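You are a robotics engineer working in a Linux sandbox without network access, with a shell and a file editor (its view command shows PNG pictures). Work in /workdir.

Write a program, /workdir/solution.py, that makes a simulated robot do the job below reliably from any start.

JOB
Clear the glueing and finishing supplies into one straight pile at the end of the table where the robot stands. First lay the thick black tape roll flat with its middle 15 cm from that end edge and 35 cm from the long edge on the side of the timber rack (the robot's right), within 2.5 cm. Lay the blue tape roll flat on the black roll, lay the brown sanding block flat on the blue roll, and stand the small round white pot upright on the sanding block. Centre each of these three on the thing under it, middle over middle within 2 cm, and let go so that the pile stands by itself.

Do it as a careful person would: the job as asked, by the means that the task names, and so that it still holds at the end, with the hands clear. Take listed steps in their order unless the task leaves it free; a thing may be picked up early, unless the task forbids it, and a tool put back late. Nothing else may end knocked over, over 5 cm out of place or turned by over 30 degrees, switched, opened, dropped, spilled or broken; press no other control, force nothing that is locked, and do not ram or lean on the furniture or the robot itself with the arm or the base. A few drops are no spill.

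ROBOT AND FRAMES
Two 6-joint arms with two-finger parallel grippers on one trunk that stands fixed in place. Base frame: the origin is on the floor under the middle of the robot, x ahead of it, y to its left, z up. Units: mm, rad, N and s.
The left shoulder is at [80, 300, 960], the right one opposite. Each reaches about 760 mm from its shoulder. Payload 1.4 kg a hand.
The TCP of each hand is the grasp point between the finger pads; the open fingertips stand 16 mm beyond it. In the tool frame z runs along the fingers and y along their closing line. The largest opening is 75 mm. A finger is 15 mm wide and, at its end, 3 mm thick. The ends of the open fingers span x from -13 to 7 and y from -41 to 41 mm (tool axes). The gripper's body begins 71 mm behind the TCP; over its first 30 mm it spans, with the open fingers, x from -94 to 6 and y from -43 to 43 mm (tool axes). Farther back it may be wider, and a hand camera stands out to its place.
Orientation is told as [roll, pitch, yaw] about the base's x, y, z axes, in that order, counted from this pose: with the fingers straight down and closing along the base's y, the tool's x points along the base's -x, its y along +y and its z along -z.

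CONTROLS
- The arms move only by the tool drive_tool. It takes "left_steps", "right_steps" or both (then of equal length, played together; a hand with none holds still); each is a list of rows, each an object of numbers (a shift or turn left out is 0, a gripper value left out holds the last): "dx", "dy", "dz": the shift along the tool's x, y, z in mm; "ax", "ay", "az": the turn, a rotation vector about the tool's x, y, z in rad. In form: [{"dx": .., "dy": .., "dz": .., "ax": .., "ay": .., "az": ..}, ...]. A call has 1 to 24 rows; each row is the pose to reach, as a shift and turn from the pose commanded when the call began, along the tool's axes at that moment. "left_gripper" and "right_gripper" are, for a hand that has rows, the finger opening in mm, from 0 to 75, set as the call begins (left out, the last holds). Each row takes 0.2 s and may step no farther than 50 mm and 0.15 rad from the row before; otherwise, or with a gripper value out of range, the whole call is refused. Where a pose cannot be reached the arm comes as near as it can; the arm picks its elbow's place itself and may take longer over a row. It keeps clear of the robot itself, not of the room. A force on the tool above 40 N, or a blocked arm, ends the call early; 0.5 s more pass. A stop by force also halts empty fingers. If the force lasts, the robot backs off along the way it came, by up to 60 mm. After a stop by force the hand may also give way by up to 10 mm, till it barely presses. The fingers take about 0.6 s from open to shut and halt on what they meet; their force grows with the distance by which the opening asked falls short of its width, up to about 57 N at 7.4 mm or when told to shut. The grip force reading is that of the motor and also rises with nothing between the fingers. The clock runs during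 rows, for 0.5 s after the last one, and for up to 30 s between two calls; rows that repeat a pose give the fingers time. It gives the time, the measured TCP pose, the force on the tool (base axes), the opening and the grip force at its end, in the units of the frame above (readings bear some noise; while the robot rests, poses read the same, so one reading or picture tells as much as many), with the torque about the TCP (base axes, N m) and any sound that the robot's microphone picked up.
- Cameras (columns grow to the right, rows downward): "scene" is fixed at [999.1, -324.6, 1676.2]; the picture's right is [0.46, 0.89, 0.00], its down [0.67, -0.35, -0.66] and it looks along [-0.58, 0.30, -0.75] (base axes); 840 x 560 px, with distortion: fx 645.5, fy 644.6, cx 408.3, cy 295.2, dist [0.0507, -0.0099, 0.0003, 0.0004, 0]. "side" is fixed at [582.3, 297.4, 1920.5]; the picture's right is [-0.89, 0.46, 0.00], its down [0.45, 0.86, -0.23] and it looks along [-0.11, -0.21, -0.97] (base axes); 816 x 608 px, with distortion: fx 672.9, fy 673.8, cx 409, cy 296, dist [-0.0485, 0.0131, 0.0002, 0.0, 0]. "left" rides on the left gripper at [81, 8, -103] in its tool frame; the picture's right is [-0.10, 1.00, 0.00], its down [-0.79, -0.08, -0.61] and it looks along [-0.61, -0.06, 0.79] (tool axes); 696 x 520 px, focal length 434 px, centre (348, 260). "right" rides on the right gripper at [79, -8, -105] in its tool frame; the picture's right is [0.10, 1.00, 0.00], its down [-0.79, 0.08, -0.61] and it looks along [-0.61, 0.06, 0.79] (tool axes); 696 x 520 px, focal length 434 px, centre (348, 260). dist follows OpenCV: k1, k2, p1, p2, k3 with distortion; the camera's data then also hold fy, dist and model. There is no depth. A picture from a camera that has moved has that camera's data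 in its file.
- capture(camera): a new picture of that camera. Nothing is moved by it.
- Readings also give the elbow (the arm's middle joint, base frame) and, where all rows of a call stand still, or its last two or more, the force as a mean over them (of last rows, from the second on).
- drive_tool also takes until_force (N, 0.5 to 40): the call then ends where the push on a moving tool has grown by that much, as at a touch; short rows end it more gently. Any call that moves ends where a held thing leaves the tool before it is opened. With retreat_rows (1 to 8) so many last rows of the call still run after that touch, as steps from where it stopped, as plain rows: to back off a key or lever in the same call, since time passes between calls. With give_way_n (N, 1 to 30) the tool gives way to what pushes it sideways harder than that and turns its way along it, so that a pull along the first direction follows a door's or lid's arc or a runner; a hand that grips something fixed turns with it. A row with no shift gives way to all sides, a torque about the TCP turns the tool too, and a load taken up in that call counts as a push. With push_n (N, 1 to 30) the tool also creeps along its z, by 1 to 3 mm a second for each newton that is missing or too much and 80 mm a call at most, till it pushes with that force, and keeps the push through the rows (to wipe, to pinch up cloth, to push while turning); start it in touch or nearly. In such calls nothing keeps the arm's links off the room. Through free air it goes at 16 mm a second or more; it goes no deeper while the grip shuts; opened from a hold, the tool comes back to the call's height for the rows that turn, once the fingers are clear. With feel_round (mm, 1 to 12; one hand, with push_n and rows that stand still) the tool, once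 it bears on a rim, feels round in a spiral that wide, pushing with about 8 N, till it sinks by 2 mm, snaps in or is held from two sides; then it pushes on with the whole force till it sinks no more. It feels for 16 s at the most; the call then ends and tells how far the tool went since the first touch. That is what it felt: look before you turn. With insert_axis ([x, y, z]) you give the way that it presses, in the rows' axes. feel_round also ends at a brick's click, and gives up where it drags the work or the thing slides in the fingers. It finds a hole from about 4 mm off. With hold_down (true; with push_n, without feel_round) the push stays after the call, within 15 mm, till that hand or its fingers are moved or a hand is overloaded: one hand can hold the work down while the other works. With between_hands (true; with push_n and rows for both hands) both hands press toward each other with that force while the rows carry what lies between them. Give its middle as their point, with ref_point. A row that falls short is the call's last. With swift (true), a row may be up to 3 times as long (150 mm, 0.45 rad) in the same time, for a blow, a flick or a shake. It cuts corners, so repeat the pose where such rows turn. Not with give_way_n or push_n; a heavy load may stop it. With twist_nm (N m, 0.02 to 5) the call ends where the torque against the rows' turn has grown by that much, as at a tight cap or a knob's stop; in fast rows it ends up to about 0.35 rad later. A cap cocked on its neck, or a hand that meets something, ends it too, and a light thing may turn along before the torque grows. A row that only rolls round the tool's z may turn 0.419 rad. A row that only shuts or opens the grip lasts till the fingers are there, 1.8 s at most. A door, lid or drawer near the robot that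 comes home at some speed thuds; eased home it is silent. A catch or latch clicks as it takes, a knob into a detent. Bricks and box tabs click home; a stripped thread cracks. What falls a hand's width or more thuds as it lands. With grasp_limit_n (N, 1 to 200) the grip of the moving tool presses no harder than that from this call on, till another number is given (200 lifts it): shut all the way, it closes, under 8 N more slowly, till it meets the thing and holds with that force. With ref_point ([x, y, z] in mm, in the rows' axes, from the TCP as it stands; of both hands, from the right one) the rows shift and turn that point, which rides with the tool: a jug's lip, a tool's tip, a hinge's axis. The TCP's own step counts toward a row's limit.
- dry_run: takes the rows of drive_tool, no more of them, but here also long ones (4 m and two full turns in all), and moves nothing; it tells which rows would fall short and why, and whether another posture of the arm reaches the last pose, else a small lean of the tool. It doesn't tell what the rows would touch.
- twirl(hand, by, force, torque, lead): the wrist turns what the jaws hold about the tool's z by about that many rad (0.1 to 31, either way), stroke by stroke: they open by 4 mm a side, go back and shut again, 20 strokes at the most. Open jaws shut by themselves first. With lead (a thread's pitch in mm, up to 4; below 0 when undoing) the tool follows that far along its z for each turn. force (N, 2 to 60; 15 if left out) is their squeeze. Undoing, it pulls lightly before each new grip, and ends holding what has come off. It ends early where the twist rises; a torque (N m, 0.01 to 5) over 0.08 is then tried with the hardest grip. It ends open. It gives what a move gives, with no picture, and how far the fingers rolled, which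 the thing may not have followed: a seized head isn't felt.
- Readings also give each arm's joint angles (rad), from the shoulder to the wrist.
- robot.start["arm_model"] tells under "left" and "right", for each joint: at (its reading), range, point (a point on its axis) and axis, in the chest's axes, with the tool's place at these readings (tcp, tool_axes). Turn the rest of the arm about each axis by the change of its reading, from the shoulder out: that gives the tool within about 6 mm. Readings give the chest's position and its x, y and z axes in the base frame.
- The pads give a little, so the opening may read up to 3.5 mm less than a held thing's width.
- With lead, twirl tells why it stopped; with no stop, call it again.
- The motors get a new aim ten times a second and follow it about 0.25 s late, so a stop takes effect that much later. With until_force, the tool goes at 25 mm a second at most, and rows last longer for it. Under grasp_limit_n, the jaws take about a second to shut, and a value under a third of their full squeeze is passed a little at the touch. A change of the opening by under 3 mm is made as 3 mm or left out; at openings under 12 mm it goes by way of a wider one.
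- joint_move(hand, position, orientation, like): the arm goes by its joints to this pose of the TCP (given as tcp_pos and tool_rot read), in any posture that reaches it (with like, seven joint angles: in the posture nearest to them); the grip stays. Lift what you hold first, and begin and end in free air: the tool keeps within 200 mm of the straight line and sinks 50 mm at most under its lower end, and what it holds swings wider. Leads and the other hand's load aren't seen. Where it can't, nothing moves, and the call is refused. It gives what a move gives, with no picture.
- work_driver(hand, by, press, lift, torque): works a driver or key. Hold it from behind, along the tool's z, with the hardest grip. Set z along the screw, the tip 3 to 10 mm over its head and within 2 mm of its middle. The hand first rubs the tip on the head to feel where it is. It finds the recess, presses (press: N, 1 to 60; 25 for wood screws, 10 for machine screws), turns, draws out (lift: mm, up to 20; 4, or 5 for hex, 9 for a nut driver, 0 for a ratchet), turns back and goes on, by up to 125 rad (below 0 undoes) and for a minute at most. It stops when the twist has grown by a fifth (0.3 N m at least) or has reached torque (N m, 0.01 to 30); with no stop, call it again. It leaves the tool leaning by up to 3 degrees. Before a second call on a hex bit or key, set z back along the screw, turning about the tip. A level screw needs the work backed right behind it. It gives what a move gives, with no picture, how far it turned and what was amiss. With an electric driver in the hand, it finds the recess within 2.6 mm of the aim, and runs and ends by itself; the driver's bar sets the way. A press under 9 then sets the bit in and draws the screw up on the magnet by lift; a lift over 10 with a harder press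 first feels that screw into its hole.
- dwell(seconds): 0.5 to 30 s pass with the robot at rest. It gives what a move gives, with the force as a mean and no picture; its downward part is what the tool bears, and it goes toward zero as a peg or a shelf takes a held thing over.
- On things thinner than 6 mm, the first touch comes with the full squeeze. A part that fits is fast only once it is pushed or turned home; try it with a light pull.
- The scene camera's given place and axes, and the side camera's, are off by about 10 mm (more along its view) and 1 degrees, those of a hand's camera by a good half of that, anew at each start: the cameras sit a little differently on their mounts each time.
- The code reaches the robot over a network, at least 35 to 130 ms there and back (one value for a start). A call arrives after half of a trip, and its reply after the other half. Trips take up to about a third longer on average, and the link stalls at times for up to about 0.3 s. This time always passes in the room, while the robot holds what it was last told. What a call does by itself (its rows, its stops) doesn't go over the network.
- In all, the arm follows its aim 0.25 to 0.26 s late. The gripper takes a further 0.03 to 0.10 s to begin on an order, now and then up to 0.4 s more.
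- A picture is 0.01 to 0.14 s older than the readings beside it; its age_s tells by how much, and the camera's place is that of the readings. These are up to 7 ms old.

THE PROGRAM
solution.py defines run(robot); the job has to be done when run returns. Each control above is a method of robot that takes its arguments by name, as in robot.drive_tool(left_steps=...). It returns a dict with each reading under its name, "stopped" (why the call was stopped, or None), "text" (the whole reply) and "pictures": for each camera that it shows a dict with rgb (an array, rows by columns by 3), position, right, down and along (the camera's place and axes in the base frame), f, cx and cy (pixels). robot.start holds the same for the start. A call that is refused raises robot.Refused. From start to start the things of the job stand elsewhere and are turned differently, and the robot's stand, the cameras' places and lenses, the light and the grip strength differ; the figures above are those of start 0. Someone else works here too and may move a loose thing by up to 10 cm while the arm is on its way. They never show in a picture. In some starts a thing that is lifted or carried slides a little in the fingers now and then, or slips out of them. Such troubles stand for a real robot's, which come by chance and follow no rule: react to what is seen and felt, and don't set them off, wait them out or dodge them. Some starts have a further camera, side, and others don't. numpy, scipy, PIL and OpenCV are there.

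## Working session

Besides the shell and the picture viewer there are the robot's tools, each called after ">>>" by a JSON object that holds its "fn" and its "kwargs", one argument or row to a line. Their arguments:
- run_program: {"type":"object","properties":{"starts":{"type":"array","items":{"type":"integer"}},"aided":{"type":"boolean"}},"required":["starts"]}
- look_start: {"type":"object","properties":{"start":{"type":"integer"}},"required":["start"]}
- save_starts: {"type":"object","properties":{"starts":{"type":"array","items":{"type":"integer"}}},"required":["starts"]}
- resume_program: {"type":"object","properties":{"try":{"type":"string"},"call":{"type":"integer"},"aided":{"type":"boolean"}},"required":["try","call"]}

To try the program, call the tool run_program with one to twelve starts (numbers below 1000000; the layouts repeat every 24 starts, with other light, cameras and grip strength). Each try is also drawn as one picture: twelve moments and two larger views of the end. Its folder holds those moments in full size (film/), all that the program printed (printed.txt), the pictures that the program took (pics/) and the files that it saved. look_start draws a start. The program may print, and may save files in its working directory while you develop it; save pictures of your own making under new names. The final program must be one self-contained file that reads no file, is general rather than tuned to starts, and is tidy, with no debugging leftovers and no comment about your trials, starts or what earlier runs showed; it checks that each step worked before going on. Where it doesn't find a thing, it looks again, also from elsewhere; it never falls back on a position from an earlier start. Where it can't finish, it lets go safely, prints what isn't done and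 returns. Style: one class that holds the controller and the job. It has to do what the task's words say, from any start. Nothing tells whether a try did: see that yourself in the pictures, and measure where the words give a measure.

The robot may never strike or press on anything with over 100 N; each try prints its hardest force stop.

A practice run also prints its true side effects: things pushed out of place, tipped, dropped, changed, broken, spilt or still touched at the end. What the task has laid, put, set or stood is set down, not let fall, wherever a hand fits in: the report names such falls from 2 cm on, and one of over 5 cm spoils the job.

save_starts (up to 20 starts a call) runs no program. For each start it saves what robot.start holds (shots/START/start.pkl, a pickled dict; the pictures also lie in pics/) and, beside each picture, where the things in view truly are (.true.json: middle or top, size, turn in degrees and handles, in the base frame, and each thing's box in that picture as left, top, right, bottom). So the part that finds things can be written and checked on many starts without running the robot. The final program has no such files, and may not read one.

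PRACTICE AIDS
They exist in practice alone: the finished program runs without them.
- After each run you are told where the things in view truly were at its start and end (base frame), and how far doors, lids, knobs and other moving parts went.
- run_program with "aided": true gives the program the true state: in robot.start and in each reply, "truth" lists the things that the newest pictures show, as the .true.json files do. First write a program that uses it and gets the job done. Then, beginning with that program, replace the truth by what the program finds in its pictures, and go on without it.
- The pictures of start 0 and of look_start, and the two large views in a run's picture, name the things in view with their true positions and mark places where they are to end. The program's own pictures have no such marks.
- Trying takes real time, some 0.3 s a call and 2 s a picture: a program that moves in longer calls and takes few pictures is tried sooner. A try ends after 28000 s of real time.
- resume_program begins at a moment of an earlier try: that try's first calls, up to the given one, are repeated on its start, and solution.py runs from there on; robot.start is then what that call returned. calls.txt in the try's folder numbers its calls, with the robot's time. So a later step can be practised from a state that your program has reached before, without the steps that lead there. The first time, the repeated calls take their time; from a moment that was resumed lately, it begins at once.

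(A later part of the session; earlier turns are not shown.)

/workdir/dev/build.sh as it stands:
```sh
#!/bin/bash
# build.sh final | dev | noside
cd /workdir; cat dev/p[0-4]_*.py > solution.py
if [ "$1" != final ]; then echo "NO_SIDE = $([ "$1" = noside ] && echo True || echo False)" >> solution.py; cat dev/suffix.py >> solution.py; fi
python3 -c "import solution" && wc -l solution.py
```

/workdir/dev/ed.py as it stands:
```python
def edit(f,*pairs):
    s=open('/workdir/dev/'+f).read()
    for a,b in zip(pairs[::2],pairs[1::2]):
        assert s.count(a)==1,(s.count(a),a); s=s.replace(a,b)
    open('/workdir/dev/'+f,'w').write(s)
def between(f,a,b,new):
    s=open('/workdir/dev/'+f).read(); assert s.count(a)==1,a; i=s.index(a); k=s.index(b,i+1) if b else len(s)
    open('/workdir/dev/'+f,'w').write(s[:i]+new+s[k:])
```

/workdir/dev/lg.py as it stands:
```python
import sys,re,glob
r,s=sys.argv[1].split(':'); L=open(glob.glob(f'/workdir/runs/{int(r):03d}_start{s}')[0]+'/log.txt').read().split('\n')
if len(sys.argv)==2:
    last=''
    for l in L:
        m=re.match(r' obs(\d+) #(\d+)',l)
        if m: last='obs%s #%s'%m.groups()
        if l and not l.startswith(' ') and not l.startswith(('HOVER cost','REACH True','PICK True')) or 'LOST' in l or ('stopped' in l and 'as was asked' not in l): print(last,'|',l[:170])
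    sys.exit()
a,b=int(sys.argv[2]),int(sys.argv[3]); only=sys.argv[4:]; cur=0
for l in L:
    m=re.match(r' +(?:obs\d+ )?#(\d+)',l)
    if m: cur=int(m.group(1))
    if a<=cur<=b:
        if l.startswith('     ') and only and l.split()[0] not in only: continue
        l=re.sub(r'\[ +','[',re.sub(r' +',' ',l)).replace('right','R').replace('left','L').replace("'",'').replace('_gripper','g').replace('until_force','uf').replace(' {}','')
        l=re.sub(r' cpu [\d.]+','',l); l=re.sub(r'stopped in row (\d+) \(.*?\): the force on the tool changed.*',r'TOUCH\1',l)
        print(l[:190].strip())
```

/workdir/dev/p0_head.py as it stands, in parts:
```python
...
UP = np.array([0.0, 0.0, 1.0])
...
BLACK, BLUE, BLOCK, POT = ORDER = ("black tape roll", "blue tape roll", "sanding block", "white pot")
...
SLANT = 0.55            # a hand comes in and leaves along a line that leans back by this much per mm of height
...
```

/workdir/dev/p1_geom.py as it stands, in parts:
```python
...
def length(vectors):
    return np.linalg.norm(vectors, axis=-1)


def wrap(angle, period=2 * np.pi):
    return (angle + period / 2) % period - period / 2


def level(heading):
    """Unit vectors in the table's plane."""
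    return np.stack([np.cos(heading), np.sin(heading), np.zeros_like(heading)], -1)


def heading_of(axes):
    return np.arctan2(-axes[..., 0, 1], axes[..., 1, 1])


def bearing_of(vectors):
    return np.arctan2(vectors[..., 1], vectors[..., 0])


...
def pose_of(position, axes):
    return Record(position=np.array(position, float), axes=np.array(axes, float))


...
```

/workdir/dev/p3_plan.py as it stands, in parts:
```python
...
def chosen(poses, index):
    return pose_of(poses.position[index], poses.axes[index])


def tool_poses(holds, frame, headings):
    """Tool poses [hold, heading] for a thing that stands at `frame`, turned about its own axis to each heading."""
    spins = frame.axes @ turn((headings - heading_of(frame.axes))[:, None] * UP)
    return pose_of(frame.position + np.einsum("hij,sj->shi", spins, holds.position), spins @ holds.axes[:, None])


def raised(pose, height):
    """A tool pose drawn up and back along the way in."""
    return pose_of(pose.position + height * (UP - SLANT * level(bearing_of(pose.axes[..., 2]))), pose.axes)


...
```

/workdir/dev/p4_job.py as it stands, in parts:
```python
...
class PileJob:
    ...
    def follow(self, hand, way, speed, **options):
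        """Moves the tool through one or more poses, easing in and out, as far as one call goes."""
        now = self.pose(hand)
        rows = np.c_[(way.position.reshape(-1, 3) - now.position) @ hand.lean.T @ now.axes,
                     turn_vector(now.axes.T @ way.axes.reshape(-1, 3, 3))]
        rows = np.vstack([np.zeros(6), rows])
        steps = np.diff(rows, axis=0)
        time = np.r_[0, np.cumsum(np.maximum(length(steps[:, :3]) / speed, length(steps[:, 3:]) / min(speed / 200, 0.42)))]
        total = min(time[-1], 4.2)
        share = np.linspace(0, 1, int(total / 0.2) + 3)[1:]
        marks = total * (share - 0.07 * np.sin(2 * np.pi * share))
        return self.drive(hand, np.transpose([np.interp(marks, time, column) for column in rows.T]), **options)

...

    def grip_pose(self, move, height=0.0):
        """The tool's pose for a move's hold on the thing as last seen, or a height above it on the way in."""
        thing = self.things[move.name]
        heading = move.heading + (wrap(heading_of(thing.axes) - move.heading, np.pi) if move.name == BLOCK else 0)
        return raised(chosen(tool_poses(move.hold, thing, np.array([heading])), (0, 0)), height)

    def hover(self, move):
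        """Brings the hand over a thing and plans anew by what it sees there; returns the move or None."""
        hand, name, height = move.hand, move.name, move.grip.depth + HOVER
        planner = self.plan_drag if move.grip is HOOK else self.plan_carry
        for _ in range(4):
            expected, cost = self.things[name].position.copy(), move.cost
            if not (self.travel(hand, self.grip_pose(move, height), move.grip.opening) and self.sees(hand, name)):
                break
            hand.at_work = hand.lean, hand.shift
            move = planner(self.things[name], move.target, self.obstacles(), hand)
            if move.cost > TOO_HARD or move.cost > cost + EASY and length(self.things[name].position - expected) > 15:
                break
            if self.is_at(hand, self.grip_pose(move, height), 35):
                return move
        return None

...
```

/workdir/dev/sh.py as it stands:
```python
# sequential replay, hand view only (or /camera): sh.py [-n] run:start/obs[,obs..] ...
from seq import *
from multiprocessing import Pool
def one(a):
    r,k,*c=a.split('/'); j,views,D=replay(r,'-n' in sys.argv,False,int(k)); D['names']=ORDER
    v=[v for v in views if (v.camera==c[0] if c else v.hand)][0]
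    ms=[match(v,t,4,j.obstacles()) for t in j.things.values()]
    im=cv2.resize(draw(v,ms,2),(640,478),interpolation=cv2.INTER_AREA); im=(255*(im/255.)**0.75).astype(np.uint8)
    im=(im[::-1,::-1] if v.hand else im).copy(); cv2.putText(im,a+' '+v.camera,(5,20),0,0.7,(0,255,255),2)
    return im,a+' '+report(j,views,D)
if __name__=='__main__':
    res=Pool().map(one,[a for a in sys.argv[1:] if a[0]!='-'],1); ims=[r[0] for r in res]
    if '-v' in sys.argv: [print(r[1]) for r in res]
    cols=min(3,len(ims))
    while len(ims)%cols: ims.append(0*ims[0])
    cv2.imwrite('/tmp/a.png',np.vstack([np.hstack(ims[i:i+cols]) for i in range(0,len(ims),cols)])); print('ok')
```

```bash
cd /workdir/dev && python3 sh.py 012:15/3/left 012:15/4/left 012:15/8/left 012:15/9/left && echo ok; python3 lg.py 012:15 36 52 block | cut -c1-200
```

```text
obs7 #36 l lean[3.6 -0.8 -0.8] shift[-1.2 7.7 -0.4]
block [535.4 21.8 915. ] tilt 0.0 ERR[1.4 5.8 0. ] truetilt 0 le 0.94/0.61 sc 0.95/0.81 si 0.00/0.00
HOVER cost 0.6 pitch 42 heading 1
#37 L n=4 d=17 {Lg: 75.0} -> [506.5 13.5 946.7] F[5.5 -4.3 0.2] gap 75.0 0N t=161
obs8 #40 l lean[3.5 -0.9 -0.8] shift[-0.6 8.2 -1.6]
block [535.3 21.8 915. ] tilt 0.0 ERR[1.3 5.8 0. ] truetilt 0 le 0.82/1.00 sc 1.00/0.62 si 0.00/0.00
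#41 L n=5 d=28 {uf: 18, Lg: 75.0} -> [523.5 11.2 939. ] F[-2.4 0.8 1.2] gap 75.0 0N t=163
obs9 #44 l lean[3.5 -0.9 -0.9] shift[-1.7 5.9 -1.1]
block [535.3 21.8 915. ] tilt 0.0 ERR[1.3 5.8 -0. ] truetilt 0 le 0.79/0.96 sc 1.00/0.50 si 0.00/0.00
#45 L n=3 d=16 {uf: 18, Lg: 75.0} -> [524. 16.1 921.3] F[0.2 0.8 1.4] gap 75.0 0N t=166
obs10 #48 l lean[3.3 -2.5 -0.9] shift[1. 7.3 -1.5]
block [535.2 22. 915. ] tilt 0.0 ERR[1.2 6. 0. ] truetilt 0 le 0.90/0.85 sc 1.00/0.45 si 0.00/0.00
REACH True
#49 L n=6 d=0 {Lg: 0.0} -> [524.9 17.2 921.3] F[-2.3 0.9 0.8] gap 60.9 55N t=168
#50 L n=6 d=34 -> [512.8 20.8 933.3] F[2.7 -1.4 -1.7] gap 60.9 54N t=170
#51 L n=3 d=13 -> [506.8 19.5 945.1] F[4. -2.7 -2.3] gap 60.9 55N t=171
PICK Truemultiprocessing.pool.RemoteTraceback: 
"""
Traceback (most recent call last):
  File "/workdir/dev/sh.py", line 5, in one
    r,k,*c=a.split('/'); j,views,D=replay(r,'-n' in sys.argv,False,int(k)); D['names']=ORDER
                                   ~~~~~~^^^^^^^^^^^^^^^^^^^^^^^^^^^^^^^^^
  File "/workdir/dev/seq.py", line 27, in replay
    views=j.observe(cams)
  File "/workdir/dev/p4_job.py", line 233, in observe
    views = [self.capture(camera) for camera in cameras]
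             ~~~~~~~~~~~~^^^^^^^^
  File "/workdir/dev/p4_job.py", line 108, in capture
    picture = self.robot.capture(camera=camera)["pictures"][camera]
              ~~~~~~~~~~~~~~~~~~^^^^^^^^^^^^^^^
  File "/workdir/dev/rp.py", line 8, in capture
    n,p=s.shots[camera]; f=files(s.run)[n]; assert camera in f[-12:]
                                                   ^^^^^^^^^^^^^^^^^
AssertionError
"""

The above exception was the direct cause of the following exception:

Traceback (most recent call last):
  File "/workdir/dev/sh.py", line 12, in <module>
    res=Pool().map(one,[a for a in sys.argv[1:] if a[0]!='-'],1); ims=[r[0] for r in res]
AssertionError
```

```bash
cd /workdir/runs/012_start15/pics && ls | grep png | sed -n 1,200p | tr '\n' ' ' | cut -c1-900; cat /workdir/dev/tile.py; cat /workdir/dev/rp.py | head -12
```

```text
068_scene.png 069_side.png 070_right.png 071_left.png 074_scene.png 075_side.png 076_scene.png 077_side.png 078_right.png 079_left.png 082_left.png 083_scene.png 084_side.png 086_left.png 087_scene.png 088_side.png 090_left.png 091_scene.png 092_side.png 094_left.png 095_scene.png 096_side.png 102_scene.png 103_side.png 104_right.png 105_left.png 108_left.png 109_scene.png 110_side.png 112_left.png 113_scene.png 114_side.png 116_left.png 117_scene.png 118_side.png 120_left.png 121_scene.png 122_side.png 126_left.png 127_scene.png 128_side.png 130_left.png 131_scene.png 132_side.png 134_left.png 135_scene.png 136_side.png 138_left.png 139_scene.png 140_side.png 142_left.png 143_scene.png 144_side.png 148_scene.png 149_side.png 150_right.png 151_left.png 155_left.png 156_scene.png 157_side.png 159_left.png 160_scene.png 161_side.png 163_left.png 164_scene.png 165_side.png 171_scene.png 172
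import sys,cv2,numpy as np,os
out=sys.argv[1]; cols=int(sys.argv[2]); w=int(sys.argv[3]); ims=[]
for f in sys.argv[4:]:
    im=cv2.imread(f); h=int(w*0.747)
    im=cv2.resize(im,(w,h),interpolation=cv2.INTER_AREA)
    if 'left' in f or 'right' in f: im=im[::-1,::-1].copy()
    cv2.putText(im,os.path.basename(f)[:-4],(5,18),0,0.55,(0,255,255),2); ims.append(im)
while len(ims)%cols: ims.append(np.zeros_like(ims[0]))
cv2.imwrite(out,np.vstack([np.hstack(ims[i:i+cols]) for i in range(0,len(ims),cols)]))
from lib import *
import copy
np.set_printoptions(precision=1,suppress=True,linewidth=200)
SHORT={BLACK:'black',BLUE:'blue',BLOCK:'block',POT:'pot'}
class Fake:
    def __init__(s,run,shots): s.run=run; s.shots={}; [s.shots.setdefault(c,(n,p)) for n,c,p in shots]
    def capture(s,camera):
        n,p=s.shots[camera]; f=files(s.run)[n]; assert camera in f[-12:]
        return {'pictures':{camera:dict(p,rgb=cv2.imread(f)[:,:,::-1])}}
import functools
@functools.lru_cache(None)
def files(run):
```

```bash
cd /workdir/runs/012_start15/pics && python3 /workdir/dev/tile.py /tmp/a.png 2 640 086_left.png 090_left.png 087_scene.png 091_scene.png && echo ok
```

```text
ok
```

View /tmp/a.png

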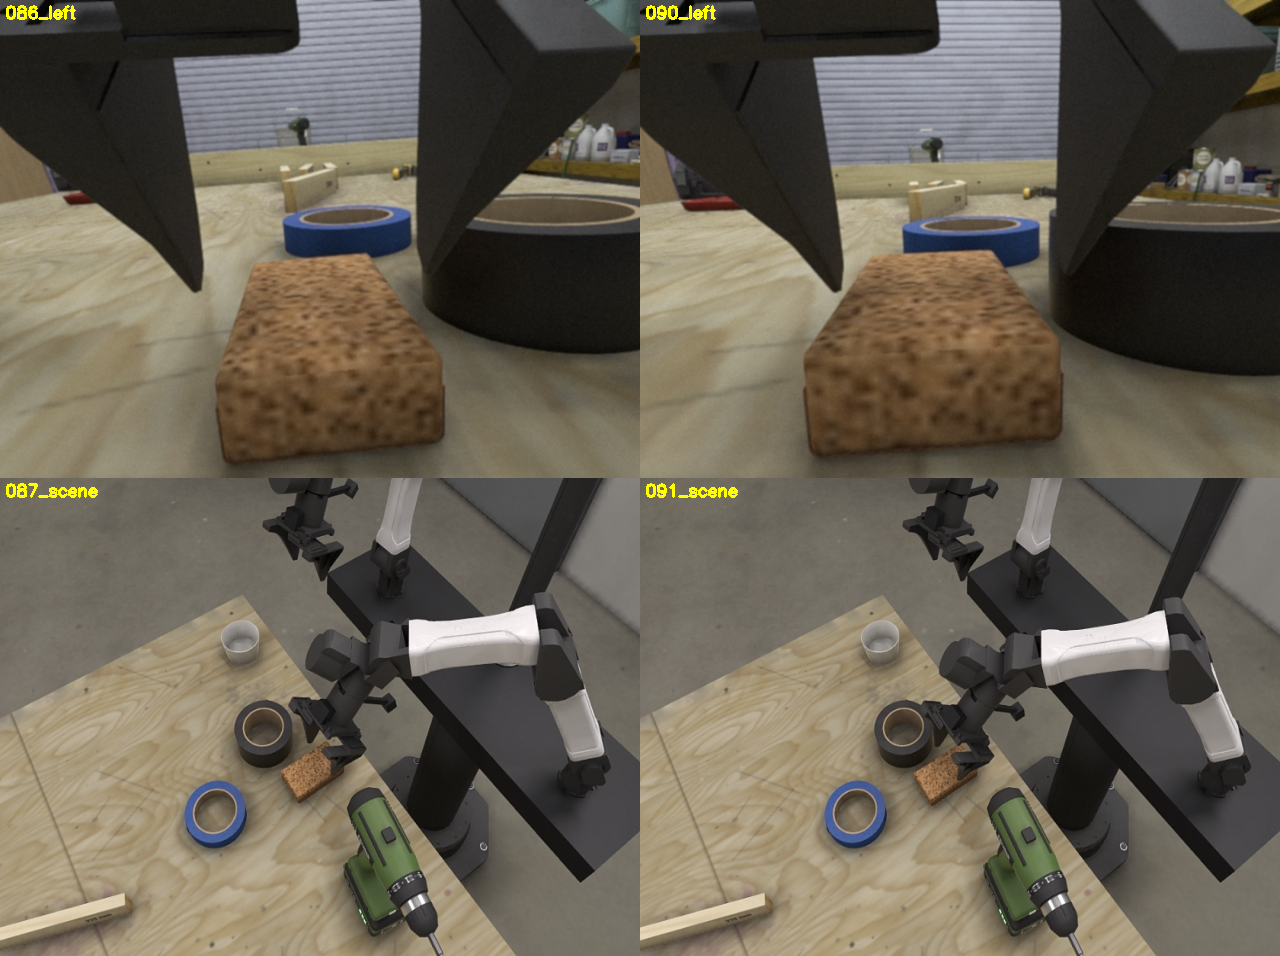

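```bash
cd /workdir/dev && python3 - <<'EOF'
from ed import *
edit('p3_plan.py','''def raised(pose, height):
    """A tool pose drawn up and back along the way in."""
    return pose_of(pose.position + height * (UP - SLANT * level(bearing_of(pose.axes[..., 2]))), pose.axes)
''','''def raised(pose, height, slant=SLANT):
    """A tool pose drawn up and back along the way in."""
    return pose_of(pose.position + height * (UP - slant * level(bearing_of(pose.axes[..., 2]))), pose.axes)
''')
between('p4_job.py','    def grip_pose(self','    def hover(self','''    def grip_pose(self, move, height=0.0):
        """The tool's pose for a move's hold on the thing as last seen, or a height above it on the way in.

        The block leaves the fingers little play, so they come straight down on it, which they do more exactly.
        """
        thing, is_block = self.things[move.name], move.name == BLOCK
        heading = move.heading + is_block * wrap(heading_of(thing.axes) - move.heading, np.pi)
        pose = chosen(tool_poses(move.hold, thing, np.array([heading])), (0, 0))
        return raised(pose, height, 0 if is_block else SLANT)

''')
edit('p4_job.py','''        time = np.r_[0, np.cumsum(np.maximum(length(steps[:, :3]) / speed, length(steps[:, 3:]) / min(speed / 200, 0.42)))]
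''','''        spin = min(speed / 200, 0.42)
        time = np.r_[0, np.cumsum(np.maximum(length(steps[:, :3]) / speed, length(steps[:, 3:]) / spin))]
''')
EOF
./build.sh noside
```

```text
1477 solution.py
```

>>> {"fn": "run_program", "kwargs": {
  "starts": [48,49,50,51,52,53,54,56,57,58,59,60],
  "aided": true
}}

```text
start 48: the program ran to its end; ended at 156 s after 147 calls; force stops 0; side effects: none; picture: runs/013_start48/film.png
truly, at the start (base frame, mm): duct tape middle [623.0, -88.0, 924.0], turned -122.0 degrees; near table end top [540.0, 90.0, 900.0], turned -90.0 degrees; masking tape middle [649.0, 159.0, 912.0], turned -76.0 degrees; sanding block middle [499.0, 176.0, 915.0], turned 0.0 degrees; glue pot middle [447.0, -295.0, 923.0], turned -55.0 degrees; number 5 battery pack middle [539.0, 346.0, 925.0], turned 80.0 degrees; cordless screwdriver middle [536.0, 329.0, 1039.0], turned 80.0 degrees; cordless screwdriver clutch ring middle [549.0, 400.0, 1098.0], turned to 270.0 degrees (shut 0.0, open 270.0); cordless screwdriver gear switch middle [538.0, 338.0, 1130.0], slid to 0.0 (shut 0.0, open 11.0); cordless screwdriver chuck middle [555.0, 437.0, 1098.0], turned to 0.0 degrees (shut 0.0, open 360.0)
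truly, at the end (base frame, mm): duct tape middle [547.0, -12.0, 924.0], turned -118.0 degrees; near table end top [540.0, 90.0, 900.0], turned -90.0 degrees; masking tape middle [547.0, -14.0, 960.0], turned -118.0 degrees; sanding block middle [550.0, -18.0, 988.0], turned -23.0 degrees; glue pot middle [551.0, -16.0, 1026.0], turned -34.0 degrees; cordless screwdriver middle [536.0, 329.0, 1039.0], turned 80.0 degrees; cordless screwdriver gear switch middle [538.0, 338.0, 1130.0], slid to 0.0 (shut 0.0, open 11.0); cordless screwdriver clutch ring middle [549.0, 400.0, 1098.0], turned to 270.0 degrees (shut 0.0, open 270.0); number 5 battery pack middle [539.0, 346.0, 925.0], turned 80.0 degrees; cordless screwdriver chuck middle [555.0, 437.0, 1098.0], turned to 0.0 degrees (shut 0.0, open 360.0)
truly, parts that move: cordless screwdriver clutch ring turns from 0 (shut) to 270 (open) degrees: 270 at the start, 270 to 270 on the way, 270 at the end; cordless screwdriver gear switch slides from 0 (shut) to 11 (open) mm: 0 at the start, 0 to 0 on the way, 0 at the end; cordless screwdriver chuck turns from 0 (shut) to 360 (open) degrees: 0 at the start, 0 to 0 on the way, 0 at the end
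black right c0.2; blue left c0.4; block left c0.3; pot right c0.3; The pile stands.

start 49: the program ran to its end; ended at 161 s after 139 calls; force stops 0; side effects: none; picture: runs/013_start49/film.png
truly, at the start (base frame, mm): duct tape middle [652.0, -57.0, 924.0], turned -150.0 degrees; near table end top [540.0, 90.0, 900.0], turned -90.0 degrees; masking tape middle [658.0, 150.0, 912.0], turned -90.0 degrees; sanding block middle [523.0, 225.0, 915.0], turned 0.0 degrees; glue pot middle [512.0, -229.0, 923.0], turned -7.0 degrees; number 5 battery pack middle [539.0, 346.0, 925.0], turned 80.0 degrees; cordless screwdriver middle [536.0, 329.0, 1039.0], turned 80.0 degrees; cordless screwdriver trigger middle [541.0, 355.0, 1046.0], slid to -0.0 (shut 0.0, open 8.0); cordless screwdriver direction switch middle [533.0, 339.0, 1065.0], slid to 5.0 (shut -5.0, open 5.0); cordless screwdriver clutch ring middle [549.0, 400.0, 1098.0], turned to 270.0 degrees (shut 0.0, open 270.0); cordless screwdriver gear switch middle [538.0, 338.0, 1130.0], slid to 0.0 (shut 0.0, open 11.0); cordless screwdriver chuck middle [555.0, 437.0, 1098.0], turned to 0.0 degrees (shut 0.0, open 360.0)
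truly, at the end (base frame, mm): duct tape middle [556.0, -3.0, 924.0], turned -147.0 degrees; near table end top [540.0, 90.0, 900.0], turned -90.0 degrees; masking tape middle [558.0, -6.0, 960.0], turned -117.0 degrees; sanding block middle [559.0, -11.0, 988.0], turned -32.0 degrees; glue pot middle [560.0, -9.0, 1026.0], turned 21.0 degrees; cordless screwdriver direction switch middle [533.0, 339.0, 1065.0], slid to 5.0 (shut -5.0, open 5.0); cordless screwdriver middle [536.0, 329.0, 1039.0], turned 80.0 degrees; cordless screwdriver gear switch middle [538.0, 338.0, 1130.0], slid to 0.0 (shut 0.0, open 11.0); cordless screwdriver trigger middle [541.0, 355.0, 1046.0], slid to -0.0 (shut 0.0, open 8.0); cordless screwdriver clutch ring middle [549.0, 400.0, 1098.0], turned to 270.0 degrees (shut 0.0, open 270.0); number 5 battery pack middle [539.0, 346.0, 925.0], turned 80.0 degrees; cordless screwdriver chuck middle [555.0, 437.0, 1098.0], turned to 0.0 degrees (shut 0.0, open 360.0)
truly, parts that move: cordless screwdriver trigger slides from 0 (shut) to 8 (open) mm: -0 at the start, -0 to -0 on the way, -0 at the end; cordless screwdriver direction switch slides from -5 (shut) to 5 (open) mm: 5 at the start, 5 to 5 on the way, 5 at the end; cordless screwdriver clutch ring turns from 0 (shut) to 270 (open) degrees: 270 at the start, 270 to 270 on the way, 270 at the end; cordless screwdriver gear switch slides from 0 (shut) to 11 (open) mm: 0 at the start, 0 to 0 on the way, 0 at the end; cordless screwdriver chuck turns from 0 (shut) to 360 (open) degrees: 0 at the start, 0 to 0 on the way, 0 at the end
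black right c0.4; blue left c0.4; block left c2.6; pot right c0.3; The pile stands.

start 50: the program ran to its end; ended at 250 s after 212 calls; force stops 0; side effects: none; picture: runs/013_start50/film.png
truly, at the start (base frame, mm): duct tape middle [665.0, -170.0, 924.0], turned 101.0 degrees; near table end top [540.0, 90.0, 900.0], turned -90.0 degrees; masking tape middle [641.0, 190.0, 912.0], turned -152.0 degrees; sanding block middle [473.0, 222.0, 915.0], turned 0.0 degrees; glue pot middle [514.0, -198.0, 923.0], turned -94.0 degrees; number 5 battery pack middle [539.0, 346.0, 925.0], turned 80.0 degrees; cordless screwdriver middle [536.0, 329.0, 1039.0], turned 80.0 degrees; cordless screwdriver trigger middle [541.0, 355.0, 1046.0], slid to -0.0 (shut 0.0, open 8.0); cordless screwdriver direction switch middle [533.0, 339.0, 1065.0], slid to 5.0 (shut -5.0, open 5.0); cordless screwdriver clutch ring middle [549.0, 400.0, 1098.0], turned to 270.0 degrees (shut 0.0, open 270.0); cordless screwdriver gear switch middle [538.0, 338.0, 1130.0], slid to 0.0 (shut 0.0, open 11.0); cordless screwdriver chuck middle [555.0, 437.0, 1098.0], turned to 0.0 degrees (shut 0.0, open 360.0)
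truly, at the end (base frame, mm): duct tape middle [554.0, -4.0, 924.0], turned 102.0 degrees; near table end top [540.0, 90.0, 900.0], turned -90.0 degrees; masking tape middle [552.0, -5.0, 960.0], turned 171.0 degrees; sanding block middle [558.0, -9.0, 988.0], turned -33.0 degrees; glue pot middle [560.0, -7.0, 1026.0], turned -69.0 degrees; cordless screwdriver direction switch middle [533.0, 339.0, 1065.0], slid to 5.0 (shut -5.0, open 5.0); cordless screwdriver middle [536.0, 329.0, 1039.0], turned 80.0 degrees; cordless screwdriver gear switch middle [538.0, 338.0, 1130.0], slid to 0.0 (shut 0.0, open 11.0); cordless screwdriver trigger middle [541.0, 355.0, 1046.0], slid to -0.0 (shut 0.0, open 8.0); cordless screwdriver clutch ring middle [549.0, 400.0, 1098.0], turned to 270.0 degrees (shut 0.0, open 270.0); number 5 battery pack middle [539.0, 346.0, 925.0], turned 80.0 degrees; cordless screwdriver chuck middle [555.0, 437.0, 1098.0], turned to 0.0 degrees (shut 0.0, open 360.0)
truly, parts that move: cordless screwdriver trigger slides from 0 (shut) to 8 (open) mm: -0 at the start, -0 to -0 on the way, -0 at the end; cordless screwdriver direction switch slides from -5 (shut) to 5 (open) mm: 5 at the start, 5 to 5 on the way, 5 at the end; cordless screwdriver clutch ring turns from 0 (shut) to 270 (open) degrees: 270 at the start, 270 to 270 on the way, 270 at the end; cordless screwdriver gear switch slides from 0 (shut) to 11 (open) mm: 0 at the start, 0 to 0 on the way, 0 at the end; cordless screwdriver chuck turns from 0 (shut) to 360 (open) degrees: 0 at the start, 0 to 0 on the way, 0 at the end
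black right c0.5; HOVER None; pot right c5.2; black right c1.0; The black tape roll slipped out of the fingers.; PUT False; black right c0.4; blue left c0.2; The blue tape roll slipped out of the fingers.; PUT False; blue left c0.2; block left c0.4; pot right c0.3; The pile stands.

start 51: the program ran to its end; ended at 189 s after 160 calls; force stops 0; side effects: none; picture: runs/013_start51/film.png
truly, at the start (base frame, mm): duct tape middle [644.0, -201.0, 924.0], turned -119.0 degrees; near table end top [540.0, 90.0, 900.0], turned -90.0 degrees; masking tape middle [636.0, 200.0, 912.0], turned -2.0 degrees; sanding block middle [477.0, 118.0, 915.0], turned 0.0 degrees; glue pot middle [486.0, -297.0, 923.0], turned -120.0 degrees; number 5 battery pack middle [539.0, 346.0, 925.0], turned 80.0 degrees; cordless screwdriver middle [536.0, 329.0, 1039.0], turned 80.0 degrees; cordless screwdriver direction switch middle [533.0, 339.0, 1065.0], slid to 5.0 (shut -5.0, open 5.0); cordless screwdriver clutch ring middle [549.0, 400.0, 1098.0], turned to 270.0 degrees (shut 0.0, open 270.0); cordless screwdriver gear switch middle [538.0, 338.0, 1130.0], slid to 0.0 (shut 0.0, open 11.0); cordless screwdriver chuck middle [555.0, 437.0, 1098.0], turned to 0.0 degrees (shut 0.0, open 360.0)
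truly, at the end (base frame, mm): duct tape middle [552.0, -11.0, 924.0], turned -92.0 degrees; near table end top [540.0, 90.0, 900.0], turned -90.0 degrees; masking tape middle [555.0, -14.0, 960.0], turned -25.0 degrees; sanding block middle [559.0, -15.0, 988.0], turned -25.0 degrees; glue pot middle [563.0, -11.0, 1026.0], turned -89.0 degrees; cordless screwdriver direction switch middle [533.0, 339.0, 1065.0], slid to 5.0 (shut -5.0, open 5.0); cordless screwdriver middle [536.0, 329.0, 1039.0], turned 80.0 degrees; cordless screwdriver gear switch middle [538.0, 338.0, 1130.0], slid to 0.0 (shut 0.0, open 11.0); cordless screwdriver clutch ring middle [549.0, 400.0, 1098.0], turned to 270.0 degrees (shut 0.0, open 270.0); cordless screwdriver chuck middle [555.0, 437.0, 1098.0], turned to 0.0 degrees (shut 0.0, open 360.0); number 5 battery pack middle [539.0, 346.0, 925.0], turned 80.0 degrees
truly, parts that move: cordless screwdriver direction switch slides from -5 (shut) to 5 (open) mm: 5 at the start, 5 to 5 on the way, 5 at the end; cordless screwdriver clutch ring turns from 0 (shut) to 270 (open) degrees: 270 at the start, 270 to 270 on the way, 270 at the end; cordless screwdriver gear switch slides from 0 (shut) to 11 (open) mm: 0 at the start, 0 to 0 on the way, 0 at the end; cordless screwdriver chuck turns from 0 (shut) to 360 (open) degrees: 0 at the start, 0 to 0 on the way, 0 at the end
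black right c0.2; The black tape roll slipped out of the fingers.; PUT False; black right c0.1; blue left c0.2; block left c0.4; pot right c0.3; The pile stands.

start 52: the program ran to its end; ended at 163 s after 137 calls; force stops 0; side effects: none; picture: runs/013_start52/film.png
truly, at the start (base frame, mm): duct tape middle [638.0, -43.0, 924.0], turned -7.0 degrees; near table end top [540.0, 90.0, 900.0], turned -90.0 degrees; masking tape middle [638.0, 139.0, 912.0], turned 98.0 degrees; sanding block middle [479.0, 238.0, 915.0], turned 0.0 degrees; glue pot middle [578.0, -181.0, 923.0], turned 107.0 degrees; number 5 battery pack middle [539.0, 346.0, 925.0], turned 80.0 degrees; cordless screwdriver middle [536.0, 329.0, 1039.0], turned 80.0 degrees; cordless screwdriver trigger middle [541.0, 355.0, 1046.0], slid to -0.0 (shut 0.0, open 8.0); cordless screwdriver direction switch middle [533.0, 339.0, 1065.0], slid to 5.0 (shut -5.0, open 5.0); cordless screwdriver clutch ring middle [549.0, 400.0, 1098.0], turned to 270.0 degrees (shut 0.0, open 270.0); cordless screwdriver gear switch middle [538.0, 338.0, 1130.0], slid to 0.0 (shut 0.0, open 11.0); cordless screwdriver chuck middle [555.0, 437.0, 1098.0], turned to 0.0 degrees (shut 0.0, open 360.0)
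truly, at the end (base frame, mm): duct tape middle [551.0, -7.0, 924.0], turned -7.0 degrees; near table end top [540.0, 90.0, 900.0], turned -90.0 degrees; masking tape middle [552.0, -10.0, 960.0], turned 68.0 degrees; sanding block middle [556.0, -15.0, 988.0], turned -33.0 degrees; glue pot middle [559.0, -12.0, 1026.0], turned 121.0 degrees; cordless screwdriver direction switch middle [533.0, 339.0, 1065.0], slid to 5.0 (shut -5.0, open 5.0); cordless screwdriver middle [536.0, 329.0, 1039.0], turned 80.0 degrees; cordless screwdriver gear switch middle [538.0, 338.0, 1130.0], slid to 0.0 (shut 0.0, open 11.0); cordless screwdriver trigger middle [541.0, 355.0, 1046.0], slid to -0.0 (shut 0.0, open 8.0); cordless screwdriver clutch ring middle [549.0, 400.0, 1098.0], turned to 270.0 degrees (shut 0.0, open 270.0); cordless screwdriver chuck middle [555.0, 437.0, 1098.0], turned to 0.0 degrees (shut 0.0, open 360.0); number 5 battery pack middle [539.0, 346.0, 925.0], turned 80.0 degrees
truly, parts that move: cordless screwdriver trigger slides from 0 (shut) to 8 (open) mm: -0 at the start, -0 to -0 on the way, -0 at the end; cordless screwdriver direction switch slides from -5 (shut) to 5 (open) mm: 5 at the start, 5 to 5 on the way, 5 at the end; cordless screwdriver clutch ring turns from 0 (shut) to 270 (open) degrees: 270 at the start, 270 to 270 on the way, 270 at the end; cordless screwdriver gear switch slides from 0 (shut) to 11 (open) mm: 0 at the start, 0 to 0 on the way, 0 at the end; cordless screwdriver chuck turns from 0 (shut) to 360 (open) degrees: 0 at the start, 0 to 0 on the way, 0 at the end
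black right c0.2; blue left c0.3; block left c0.5; pot right c0.2; The pile stands.

start 53: the program ran to its end; ended at 154 s after 136 calls; force stops 0; side effects: none; picture: runs/013_start53/film.png
truly, at the start (base frame, mm): duct tape middle [658.0, -115.0, 924.0], turned -146.0 degrees; near table end top [540.0, 90.0, 900.0], turned -90.0 degrees; masking tape middle [663.0, 186.0, 912.0], turned 47.0 degrees; sanding block middle [501.0, 153.0, 915.0], turned 0.0 degrees; glue pot middle [511.0, -167.0, 923.0], turned 4.0 degrees; number 5 battery pack middle [539.0, 346.0, 925.0], turned 80.0 degrees; cordless screwdriver middle [536.0, 329.0, 1039.0], turned 80.0 degrees; cordless screwdriver clutch ring middle [549.0, 400.0, 1098.0], turned to 270.0 degrees (shut 0.0, open 270.0); cordless screwdriver gear switch middle [538.0, 338.0, 1130.0], slid to 0.0 (shut 0.0, open 11.0); cordless screwdriver chuck middle [555.0, 437.0, 1098.0], turned to 0.0 degrees (shut 0.0, open 360.0)
truly, at the end (base frame, mm): duct tape middle [552.0, -15.0, 924.0], turned -145.0 degrees; near table end top [540.0, 90.0, 900.0], turned -90.0 degrees; masking tape middle [552.0, -16.0, 960.0], turned 34.0 degrees; sanding block middle [551.0, -17.0, 988.0], turned -24.0 degrees; glue pot middle [555.0, -13.0, 1026.0], turned 27.0 degrees; cordless screwdriver middle [536.0, 329.0, 1039.0], turned 80.0 degrees; cordless screwdriver gear switch middle [538.0, 338.0, 1130.0], slid to 0.0 (shut 0.0, open 11.0); cordless screwdriver clutch ring middle [549.0, 400.0, 1098.0], turned to 270.0 degrees (shut 0.0, open 270.0); number 5 battery pack middle [539.0, 346.0, 925.0], turned 80.0 degrees; cordless screwdriver chuck middle [555.0, 437.0, 1098.0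], turned to 0.0 degrees (shut 0.0, open 360.0)
truly, parts that move: cordless screwdriver clutch ring turns from 0 (shut) to 270 (open) degrees: 270 at the start, 270 to 270 on the way, 270 at the end; cordless screwdriver gear switch slides from 0 (shut) to 11 (open) mm: 0 at the start, 0 to 0 on the way, 0 at the end; cordless screwdriver chuck turns from 0 (shut) to 360 (open) degrees: 0 at the start, 0 to 0 on the way, 0 at the end; cordless screwdriver direction switch slides from -5 (shut) to 5 (open) mm: 5 at the start, 5 to 5 on the way, 5 at the end
black right c0.7; blue left c0.4; block left c0.3; pot right c0.3; The pile stands.

start 54: the program ran to its end; ended at 178 s after 151 calls; force stops 0; side effects: none; picture: runs/013_start54/film.png
truly, at the start (base frame, mm): duct tape middle [608.0, -191.0, 924.0], turned -2.0 degrees; near table end top [540.0, 140.0, 900.0], turned -90.0 degrees; masking tape middle [669.0, 240.0, 912.0], turned -14.0 degrees; sanding block middle [530.0, 145.0, 915.0], turned 0.0 degrees; glue pot middle [438.0, -171.0, 923.0], turned 158.0 degrees; number 5 battery pack middle [539.0, 396.0, 925.0], turned 80.0 degrees; cordless screwdriver middle [536.0, 379.0, 1039.0], turned 80.0 degrees; cordless screwdriver direction switch middle [533.0, 389.0, 1065.0], slid to 5.0 (shut -5.0, open 5.0); cordless screwdriver gear switch middle [538.0, 388.0, 1130.0], slid to 0.0 (shut 0.0, open 11.0); cordless screwdriver clutch ring middle [549.0, 450.0, 1098.0], turned to 270.0 degrees (shut 0.0, open 270.0); cordless screwdriver chuck middle [555.0, 487.0, 1098.0], turned to 0.0 degrees (shut 0.0, open 360.0)
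truly, at the end (base frame, mm): duct tape middle [559.0, 42.0, 924.0], turned 14.0 degrees; near table end top [540.0, 140.0, 900.0], turned -90.0 degrees; masking tape middle [561.0, 40.0, 960.0], turned -41.0 degrees; sanding block middle [566.0, 37.0, 988.0], turned -31.0 degrees; glue pot middle [568.0, 37.0, 1026.0], turned -177.0 degrees; cordless screwdriver direction switch middle [533.0, 389.0, 1065.0], slid to 5.0 (shut -5.0, open 5.0); cordless screwdriver middle [536.0, 379.0, 1039.0], turned 80.0 degrees; cordless screwdriver gear switch middle [538.0, 388.0, 1130.0], slid to 0.0 (shut 0.0, open 11.0); cordless screwdriver clutch ring middle [549.0, 450.0, 1098.0], turned to 270.0 degrees (shut 0.0, open 270.0); number 5 battery pack middle [539.0, 396.0, 925.0], turned 80.0 degrees; cordless screwdriver chuck middle [555.0, 487.0, 1098.0], turned to 0.0 degrees (shut 0.0, open 360.0)
truly, parts that move: cordless screwdriver direction switch slides from -5 (shut) to 5 (open) mm: 5 at the start, 5 to 5 on the way, 5 at the end; cordless screwdriver gear switch slides from 0 (shut) to 11 (open) mm: 0 at the start, 0 to 0 on the way, 0 at the end; cordless screwdriver clutch ring turns from 0 (shut) to 270 (open) degrees: 270 at the start, 270 to 270 on the way, 270 at the end; cordless screwdriver chuck turns from 0 (shut) to 360 (open) degrees: 0 at the start, 0 to 0 on the way, 0 at the end
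black right c0.2; blue left c0.2; block left c1.4; pot left c0.3; REACH False; pot right c0.4; The pile stands.

start 56: the program ran to its end; ended at 219 s after 190 calls; force stops 0; side effects: none; picture: runs/013_start56/film.png
truly, at the start (base frame, mm): duct tape middle [662.0, -123.0, 924.0], turned -18.0 degrees; near table end top [540.0, 40.0, 900.0], turned -90.0 degrees; masking tape middle [668.0, 96.0, 912.0], turned -169.0 degrees; sanding block middle [474.0, 126.0, 915.0], turned 0.0 degrees; glue pot middle [491.0, -283.0, 923.0], turned 28.0 degrees; number 5 battery pack middle [539.0, 296.0, 925.0], turned 80.0 degrees; cordless screwdriver trigger middle [541.0, 305.0, 1046.0], slid to -0.0 (shut 0.0, open 8.0); cordless screwdriver middle [536.0, 279.0, 1039.0], turned 80.0 degrees; cordless screwdriver direction switch middle [533.0, 289.0, 1065.0], slid to 5.0 (shut -5.0, open 5.0); cordless screwdriver clutch ring middle [549.0, 350.0, 1098.0], turned to 270.0 degrees (shut 0.0, open 270.0); cordless screwdriver gear switch middle [538.0, 288.0, 1130.0], slid to 0.0 (shut 0.0, open 11.0); cordless screwdriver chuck middle [555.0, 387.0, 1098.0], turned to 0.0 degrees (shut 0.0, open 360.0)
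truly, at the end (base frame, mm): duct tape middle [554.0, -54.0, 924.0], turned -8.0 degrees; near table end top [540.0, 40.0, 900.0], turned -90.0 degrees; masking tape middle [556.0, -57.0, 960.0], turned 165.0 degrees; sanding block middle [556.0, -59.0, 988.0], turned -32.0 degrees; glue pot middle [561.0, -54.0, 1026.0], turned 49.0 degrees; cordless screwdriver direction switch middle [533.0, 289.0, 1065.0], slid to 5.0 (shut -5.0, open 5.0); cordless screwdriver middle [536.0, 279.0, 1039.0], turned 80.0 degrees; cordless screwdriver gear switch middle [538.0, 288.0, 1130.0], slid to 0.0 (shut 0.0, open 11.0); cordless screwdriver trigger middle [541.0, 305.0, 1046.0], slid to -0.0 (shut 0.0, open 8.0); cordless screwdriver clutch ring middle [549.0, 350.0, 1098.0], turned to 270.0 degrees (shut 0.0, open 270.0); cordless screwdriver chuck middle [555.0, 387.0, 1098.0], turned to 0.0 degrees (shut 0.0, open 360.0); number 5 battery pack middle [539.0, 296.0, 925.0], turned 80.0 degrees
truly, parts that move: cordless screwdriver trigger slides from 0 (shut) to 8 (open) mm: -0 at the start, -0 to -0 on the way, -0 at the end; cordless screwdriver direction switch slides from -5 (shut) to 5 (open) mm: 5 at the start, 5 to 5 on the way, 5 at the end; cordless screwdriver clutch ring turns from 0 (shut) to 270 (open) degrees: 270 at the start, 270 to 270 on the way, 270 at the end; cordless screwdriver gear switch slides from 0 (shut) to 11 (open) mm: 0 at the start, 0 to 0 on the way, 0 at the end; cordless screwdriver chuck turns from 0 (shut) to 360 (open) degrees: 0 at the start, 0 to 0 on the way, 0 at the end
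black right c0.2; block left c1.8; blue left c0.5; HOVER None; blue left c2.7; block left c0.4; pot right c0.2; The pile stands.

start 57: the program ran to its end; ended at 158 s after 149 calls; force stops 0; side effects: none; picture: runs/013_start57/film.png
truly, at the start (base frame, mm): duct tape middle [693.0, -120.0, 924.0], turned 114.0 degrees; near table end top [590.0, 90.0, 900.0], turned -90.0 degrees; masking tape middle [692.0, 153.0, 912.0], turned 174.0 degrees; sanding block middle [549.0, 231.0, 915.0], turned 0.0 degrees; glue pot middle [554.0, -243.0, 923.0], turned 98.0 degrees; number 5 battery pack middle [589.0, 346.0, 925.0], turned 80.0 degrees; cordless screwdriver middle [586.0, 329.0, 1039.0], turned 80.0 degrees; cordless screwdriver trigger middle [591.0, 355.0, 1046.0], slid to -0.0 (shut 0.0, open 8.0); cordless screwdriver direction switch middle [583.0, 339.0, 1065.0], slid to 5.0 (shut -5.0, open 5.0); cordless screwdriver clutch ring middle [599.0, 400.0, 1098.0], turned to 270.0 degrees (shut 0.0, open 270.0); cordless screwdriver gear switch middle [588.0, 338.0, 1130.0], slid to 0.0 (shut 0.0, open 11.0); cordless screwdriver chuck middle [605.0, 437.0, 1098.0], turned to 0.0 degrees (shut 0.0, open 360.0)
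truly, at the end (base frame, mm): duct tape middle [605.0, -6.0, 924.0], turned 145.0 degrees; near table end top [590.0, 90.0, 900.0], turned -90.0 degrees; masking tape middle [604.0, -5.0, 960.0], turned 159.0 degrees; sanding block middle [603.0, -7.0, 988.0], turned -31.0 degrees; glue pot middle [605.0, -5.0, 1026.0], turned 105.0 degrees; cordless screwdriver direction switch middle [583.0, 339.0, 1065.0], slid to 5.0 (shut -5.0, open 5.0); cordless screwdriver middle [586.0, 329.0, 1039.0], turned 80.0 degrees; cordless screwdriver gear switch middle [588.0, 338.0, 1130.0], slid to 0.0 (shut 0.0, open 11.0); cordless screwdriver trigger middle [591.0, 355.0, 1046.0], slid to -0.0 (shut 0.0, open 8.0); cordless screwdriver clutch ring middle [599.0, 400.0, 1098.0], turned to 270.0 degrees (shut 0.0, open 270.0); number 5 battery pack middle [589.0, 346.0, 925.0], turned 80.0 degrees; cordless screwdriver chuck middle [605.0, 437.0, 1098.0], turned to 0.0 degrees (shut 0.0, open 360.0)
truly, parts that move: cordless screwdriver trigger slides from 0 (shut) to 8 (open) mm: -0 at the start, -0 to -0 on the way, -0 at the end; cordless screwdriver direction switch slides from -5 (shut) to 5 (open) mm: 5 at the start, 5 to 5 on the way, 5 at the end; cordless screwdriver clutch ring turns from 0 (shut) to 270 (open) degrees: 270 at the start, 270 to 270 on the way, 270 at the end; cordless screwdriver gear switch slides from 0 (shut) to 11 (open) mm: 0 at the start, 0 to 0 on the way, 0 at the end; cordless screwdriver chuck turns from 0 (shut) to 360 (open) degrees: 0 at the start, 0 to 0 on the way, 0 at the end
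black right c0.7; blue left c2.0; block left c1.2; pot right c0.6; The pile stands.

start 58: the program ran to its end; ended at 170 s after 137 calls; force stops 0; side effects: none; picture: runs/013_start58/film.png
truly, at the start (base frame, mm): duct tape middle [629.0, -272.0, 924.0], turned 179.0 degrees; near table end top [540.0, 40.0, 900.0], turned -90.0 degrees; masking tape middle [669.0, 140.0, 912.0], turned -102.0 degrees; sanding block middle [443.0, 116.0, 915.0], turned 0.0 degrees; glue pot middle [459.0, -292.0, 923.0], turned -7.0 degrees; number 5 battery pack middle [539.0, 296.0, 925.0], turned 80.0 degrees; cordless screwdriver middle [536.0, 279.0, 1039.0], turned 80.0 degrees; cordless screwdriver trigger middle [541.0, 305.0, 1046.0], slid to -0.0 (shut 0.0, open 8.0); cordless screwdriver direction switch middle [533.0, 289.0, 1065.0], slid to 5.0 (shut -5.0, open 5.0); cordless screwdriver clutch ring middle [549.0, 350.0, 1098.0], turned to 270.0 degrees (shut 0.0, open 270.0); cordless screwdriver gear switch middle [538.0, 288.0, 1130.0], slid to 0.0 (shut 0.0, open 11.0); cordless screwdriver chuck middle [555.0, 387.0, 1098.0], turned to 0.0 degrees (shut 0.0, open 360.0)
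truly, at the end (base frame, mm): duct tape middle [550.0, -55.0, 924.0], turned -149.0 degrees; near table end top [540.0, 40.0, 900.0], turned -90.0 degrees; masking tape middle [550.0, -57.0, 960.0], turned -140.0 degrees; sanding block middle [550.0, -59.0, 988.0], turned -17.0 degrees; glue pot middle [553.0, -55.0, 1026.0], turned 19.0 degrees; cordless screwdriver direction switch middle [533.0, 289.0, 1065.0], slid to 5.0 (shut -5.0, open 5.0); cordless screwdriver middle [536.0, 279.0, 1039.0], turned 80.0 degrees; cordless screwdriver gear switch middle [538.0, 288.0, 1130.0], slid to 0.0 (shut 0.0, open 11.0); cordless screwdriver trigger middle [541.0, 305.0, 1046.0], slid to -0.0 (shut 0.0, open 8.0); cordless screwdriver clutch ring middle [549.0, 350.0, 1098.0], turned to 270.0 degrees (shut 0.0, open 270.0); cordless screwdriver chuck middle [555.0, 387.0, 1098.0], turned to 0.0 degrees (shut 0.0, open 360.0); number 5 battery pack middle [539.0, 296.0, 925.0], turned 80.0 degrees
truly, parts that move: cordless screwdriver trigger slides from 0 (shut) to 8 (open) mm: -0 at the start, -0 to -0 on the way, -0 at the end; cordless screwdriver direction switch slides from -5 (shut) to 5 (open) mm: 5 at the start, 5 to 5 on the way, 5 at the end; cordless screwdriver clutch ring turns from 0 (shut) to 270 (open) degrees: 270 at the start, 270 to 270 on the way, 270 at the end; cordless screwdriver gear switch slides from 0 (shut) to 11 (open) mm: 0 at the start, 0 to 0 on the way, 0 at the end; cordless screwdriver chuck turns from 0 (shut) to 360 (open) degrees: 0 at the start, 0 to 0 on the way, 0 at the end
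black right c0.2; blue left c1.3; block left c0.5; pot right c0.2; The pile stands.

start 59: the program ran to its end; ended at 157 s after 140 calls; force stops 0; side effects: driver was pushed out of place; picture: runs/013_start59/film.png
truly, at the start (base frame, mm): duct tape middle [631.0, -116.0, 924.0], turned 52.0 degrees; near table end top [540.0, 90.0, 900.0], turned -90.0 degrees; masking tape middle [664.0, 180.0, 912.0], turned -108.0 degrees; sanding block middle [482.0, 153.0, 915.0], turned 0.0 degrees; glue pot middle [504.0, -269.0, 923.0], turned -135.0 degrees; number 5 battery pack middle [539.0, 346.0, 925.0], turned 80.0 degrees; cordless screwdriver middle [536.0, 329.0, 1039.0], turned 80.0 degrees; cordless screwdriver direction switch middle [533.0, 339.0, 1065.0], slid to 5.0 (shut -5.0, open 5.0); cordless screwdriver clutch ring middle [549.0, 400.0, 1098.0], turned to 270.0 degrees (shut 0.0, open 270.0); cordless screwdriver gear switch middle [538.0, 338.0, 1130.0], slid to 0.0 (shut 0.0, open 11.0); cordless screwdriver chuck middle [555.0, 437.0, 1098.0], turned to 0.0 degrees (shut 0.0, open 360.0)
truly, at the end (base frame, mm): duct tape middle [552.0, -7.0, 924.0], turned 66.0 degrees; near table end top [540.0, 90.0, 900.0], turned -90.0 degrees; masking tape middle [554.0, -10.0, 960.0], turned -122.0 degrees; sanding block middle [552.0, -10.0, 988.0], turned -26.0 degrees; glue pot middle [554.0, -8.0, 1026.0], turned -116.0 degrees; cordless screwdriver clutch ring middle [556.0, 396.0, 1098.0], turned to 270.0 degrees (shut 0.0, open 270.0); cordless screwdriver chuck middle [536.0, 427.0, 1098.0], turned to -0.0 degrees (shut 0.0, open 360.0); cordless screwdriver direction switch middle [587.0, 341.0,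 1065.0], slid to 5.0 (shut -5.0, open 5.0); cordless screwdriver gear switch middle [591.0, 343.0, 1130.0], slid to 0.0 (shut 0.0, open 11.0); cordless screwdriver middle [596.0, 335.0, 1039.0], turned 123.0 degrees; number 5 battery pack middle [587.0, 350.0, 925.0], turned 123.0 degrees
truly, parts that move: cordless screwdriver direction switch slides from -5 (shut) to 5 (open) mm: 5 at the start, 5 to 5 on the way, 5 at the end; cordless screwdriver clutch ring turns from 0 (shut) to 270 (open) degrees: 270 at the start, 270 to 270 on the way, 270 at the end; cordless screwdriver gear switch slides from 0 (shut) to 11 (open) mm: 0 at the start, 0 to 0 on the way, 0 at the end; cordless screwdriver chuck turns from 0 (shut) to 360 (open) degrees: 0 at the start, 0 to 0 on the way, -0 at the end; cordless screwdriver trigger slides from 0 (shut) to 8 (open) mm: -0 at the start, -0 to -0 on the way, -0 at the end
black right c0.2; blue left c0.2; block left c0.3; pot right c0.2; The pile stands.

start 60: the program ran to its end; ended at 606 s after 392 calls; force stops 0; side effects: none; picture: runs/013_start60/film.png
truly, at the start (base frame, mm): duct tape middle [647.0, -140.0, 924.0], turned -19.0 degrees; near table end top [540.0, 40.0, 900.0], turned -90.0 degrees; masking tape middle [650.0, 133.0, 912.0], turned -172.0 degrees; sanding block middle [462.0, 88.0, 915.0], turned 0.0 degrees; glue pot middle [438.0, -259.0, 923.0], turned 179.0 degrees; number 5 battery pack middle [539.0, 296.0, 925.0], turned 80.0 degrees; cordless screwdriver middle [536.0, 279.0, 1039.0], turned 80.0 degrees; cordless screwdriver clutch ring middle [549.0, 350.0, 1098.0], turned to 270.0 degrees (shut 0.0, open 270.0); cordless screwdriver gear switch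 middle [538.0, 288.0, 1130.0], slid to 0.0 (shut 0.0, open 11.0); cordless screwdriver chuck middle [555.0, 387.0, 1098.0], turned to 0.0 degrees (shut 0.0, open 360.0)
truly, at the end (base frame, mm): duct tape middle [547.0, 187.0, 924.0], turned 34.0 degrees; near table end top [540.0, 40.0, 900.0], turned -90.0 degrees; masking tape middle [550.0, 187.0, 960.0], turned -150.0 degrees; sanding block middle [550.0, 186.0, 988.0], turned 49.0 degrees; glue pot middle [438.0, -259.0, 923.0], turned 179.0 degrees; cordless screwdriver direction switch middle [533.0, 303.0, 1065.0], slid to 5.0 (shut -5.0, open 5.0); cordless screwdriver middle [537.0, 293.0, 1039.0], turned 87.0 degrees; cordless screwdriver gear switch middle [538.0, 303.0, 1130.0], slid to 0.0 (shut 0.0, open 11.0); cordless screwdriver trigger middle [539.0, 320.0, 1046.0], slid to -0.0 (shut 0.0, open 8.0); cordless screwdriver clutch ring middle [542.0, 366.0, 1098.0], turned to 270.0 degrees (shut 0.0, open 270.0); cordless screwdriver chuck middle [544.0, 403.0, 1098.0], turned to -0.0 degrees (shut 0.0, open 360.0); number 5 battery pack middle [538.0, 311.0, 925.0], turned 87.0 degrees
truly, parts that move: cordless screwdriver clutch ring turns from 0 (shut) to 270 (open) degrees: 270 at the start, 270 to 270 on the way, 270 at the end; cordless screwdriver gear switch slides from 0 (shut) to 11 (open) mm: 0 at the start, 0 to 0 on the way, 0 at the end; cordless screwdriver chuck turns from 0 (shut) to 360 (open) degrees: 0 at the start, 0 to 0 on the way, -0 at the end; cordless screwdriver direction switch slides from -5 (shut) to 5 (open) mm: 5 at the start, 5 to 5 on the way, 5 at the end; cordless screwdriver trigger slides from 0 (shut) to 8 (open) mm: -0 at the start, -0 to -0 on the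 way, -0 at the end
blue left c2.2; blue left c5.8; black-drag right c4.9; block left c4.8; black right c2.8; blue left c0.9; block left c9.6; block left c4.0; pot left c0.7; HOVER None; pot left c0.7; HOVER None; pot left c0.7; HOVER None; pot left c0.7; HOVER None; pot left c0.7; HOVER None; pot left c0.7; HOVER None; pot left c0.7; HOVER None; pot left c0.7; HOVER None; pot left c0.7; HOVER None; pot left c0.7; HOVER None; pot left c0.7; HOVER None; pot left c0.7; HOVER None; pot left c0.7; HOVER None; pot left c0.7; HOVER None; pot left c0.7; HOVER None; pot left c0.7; HOVER None; Not done: placing the white pot.
```

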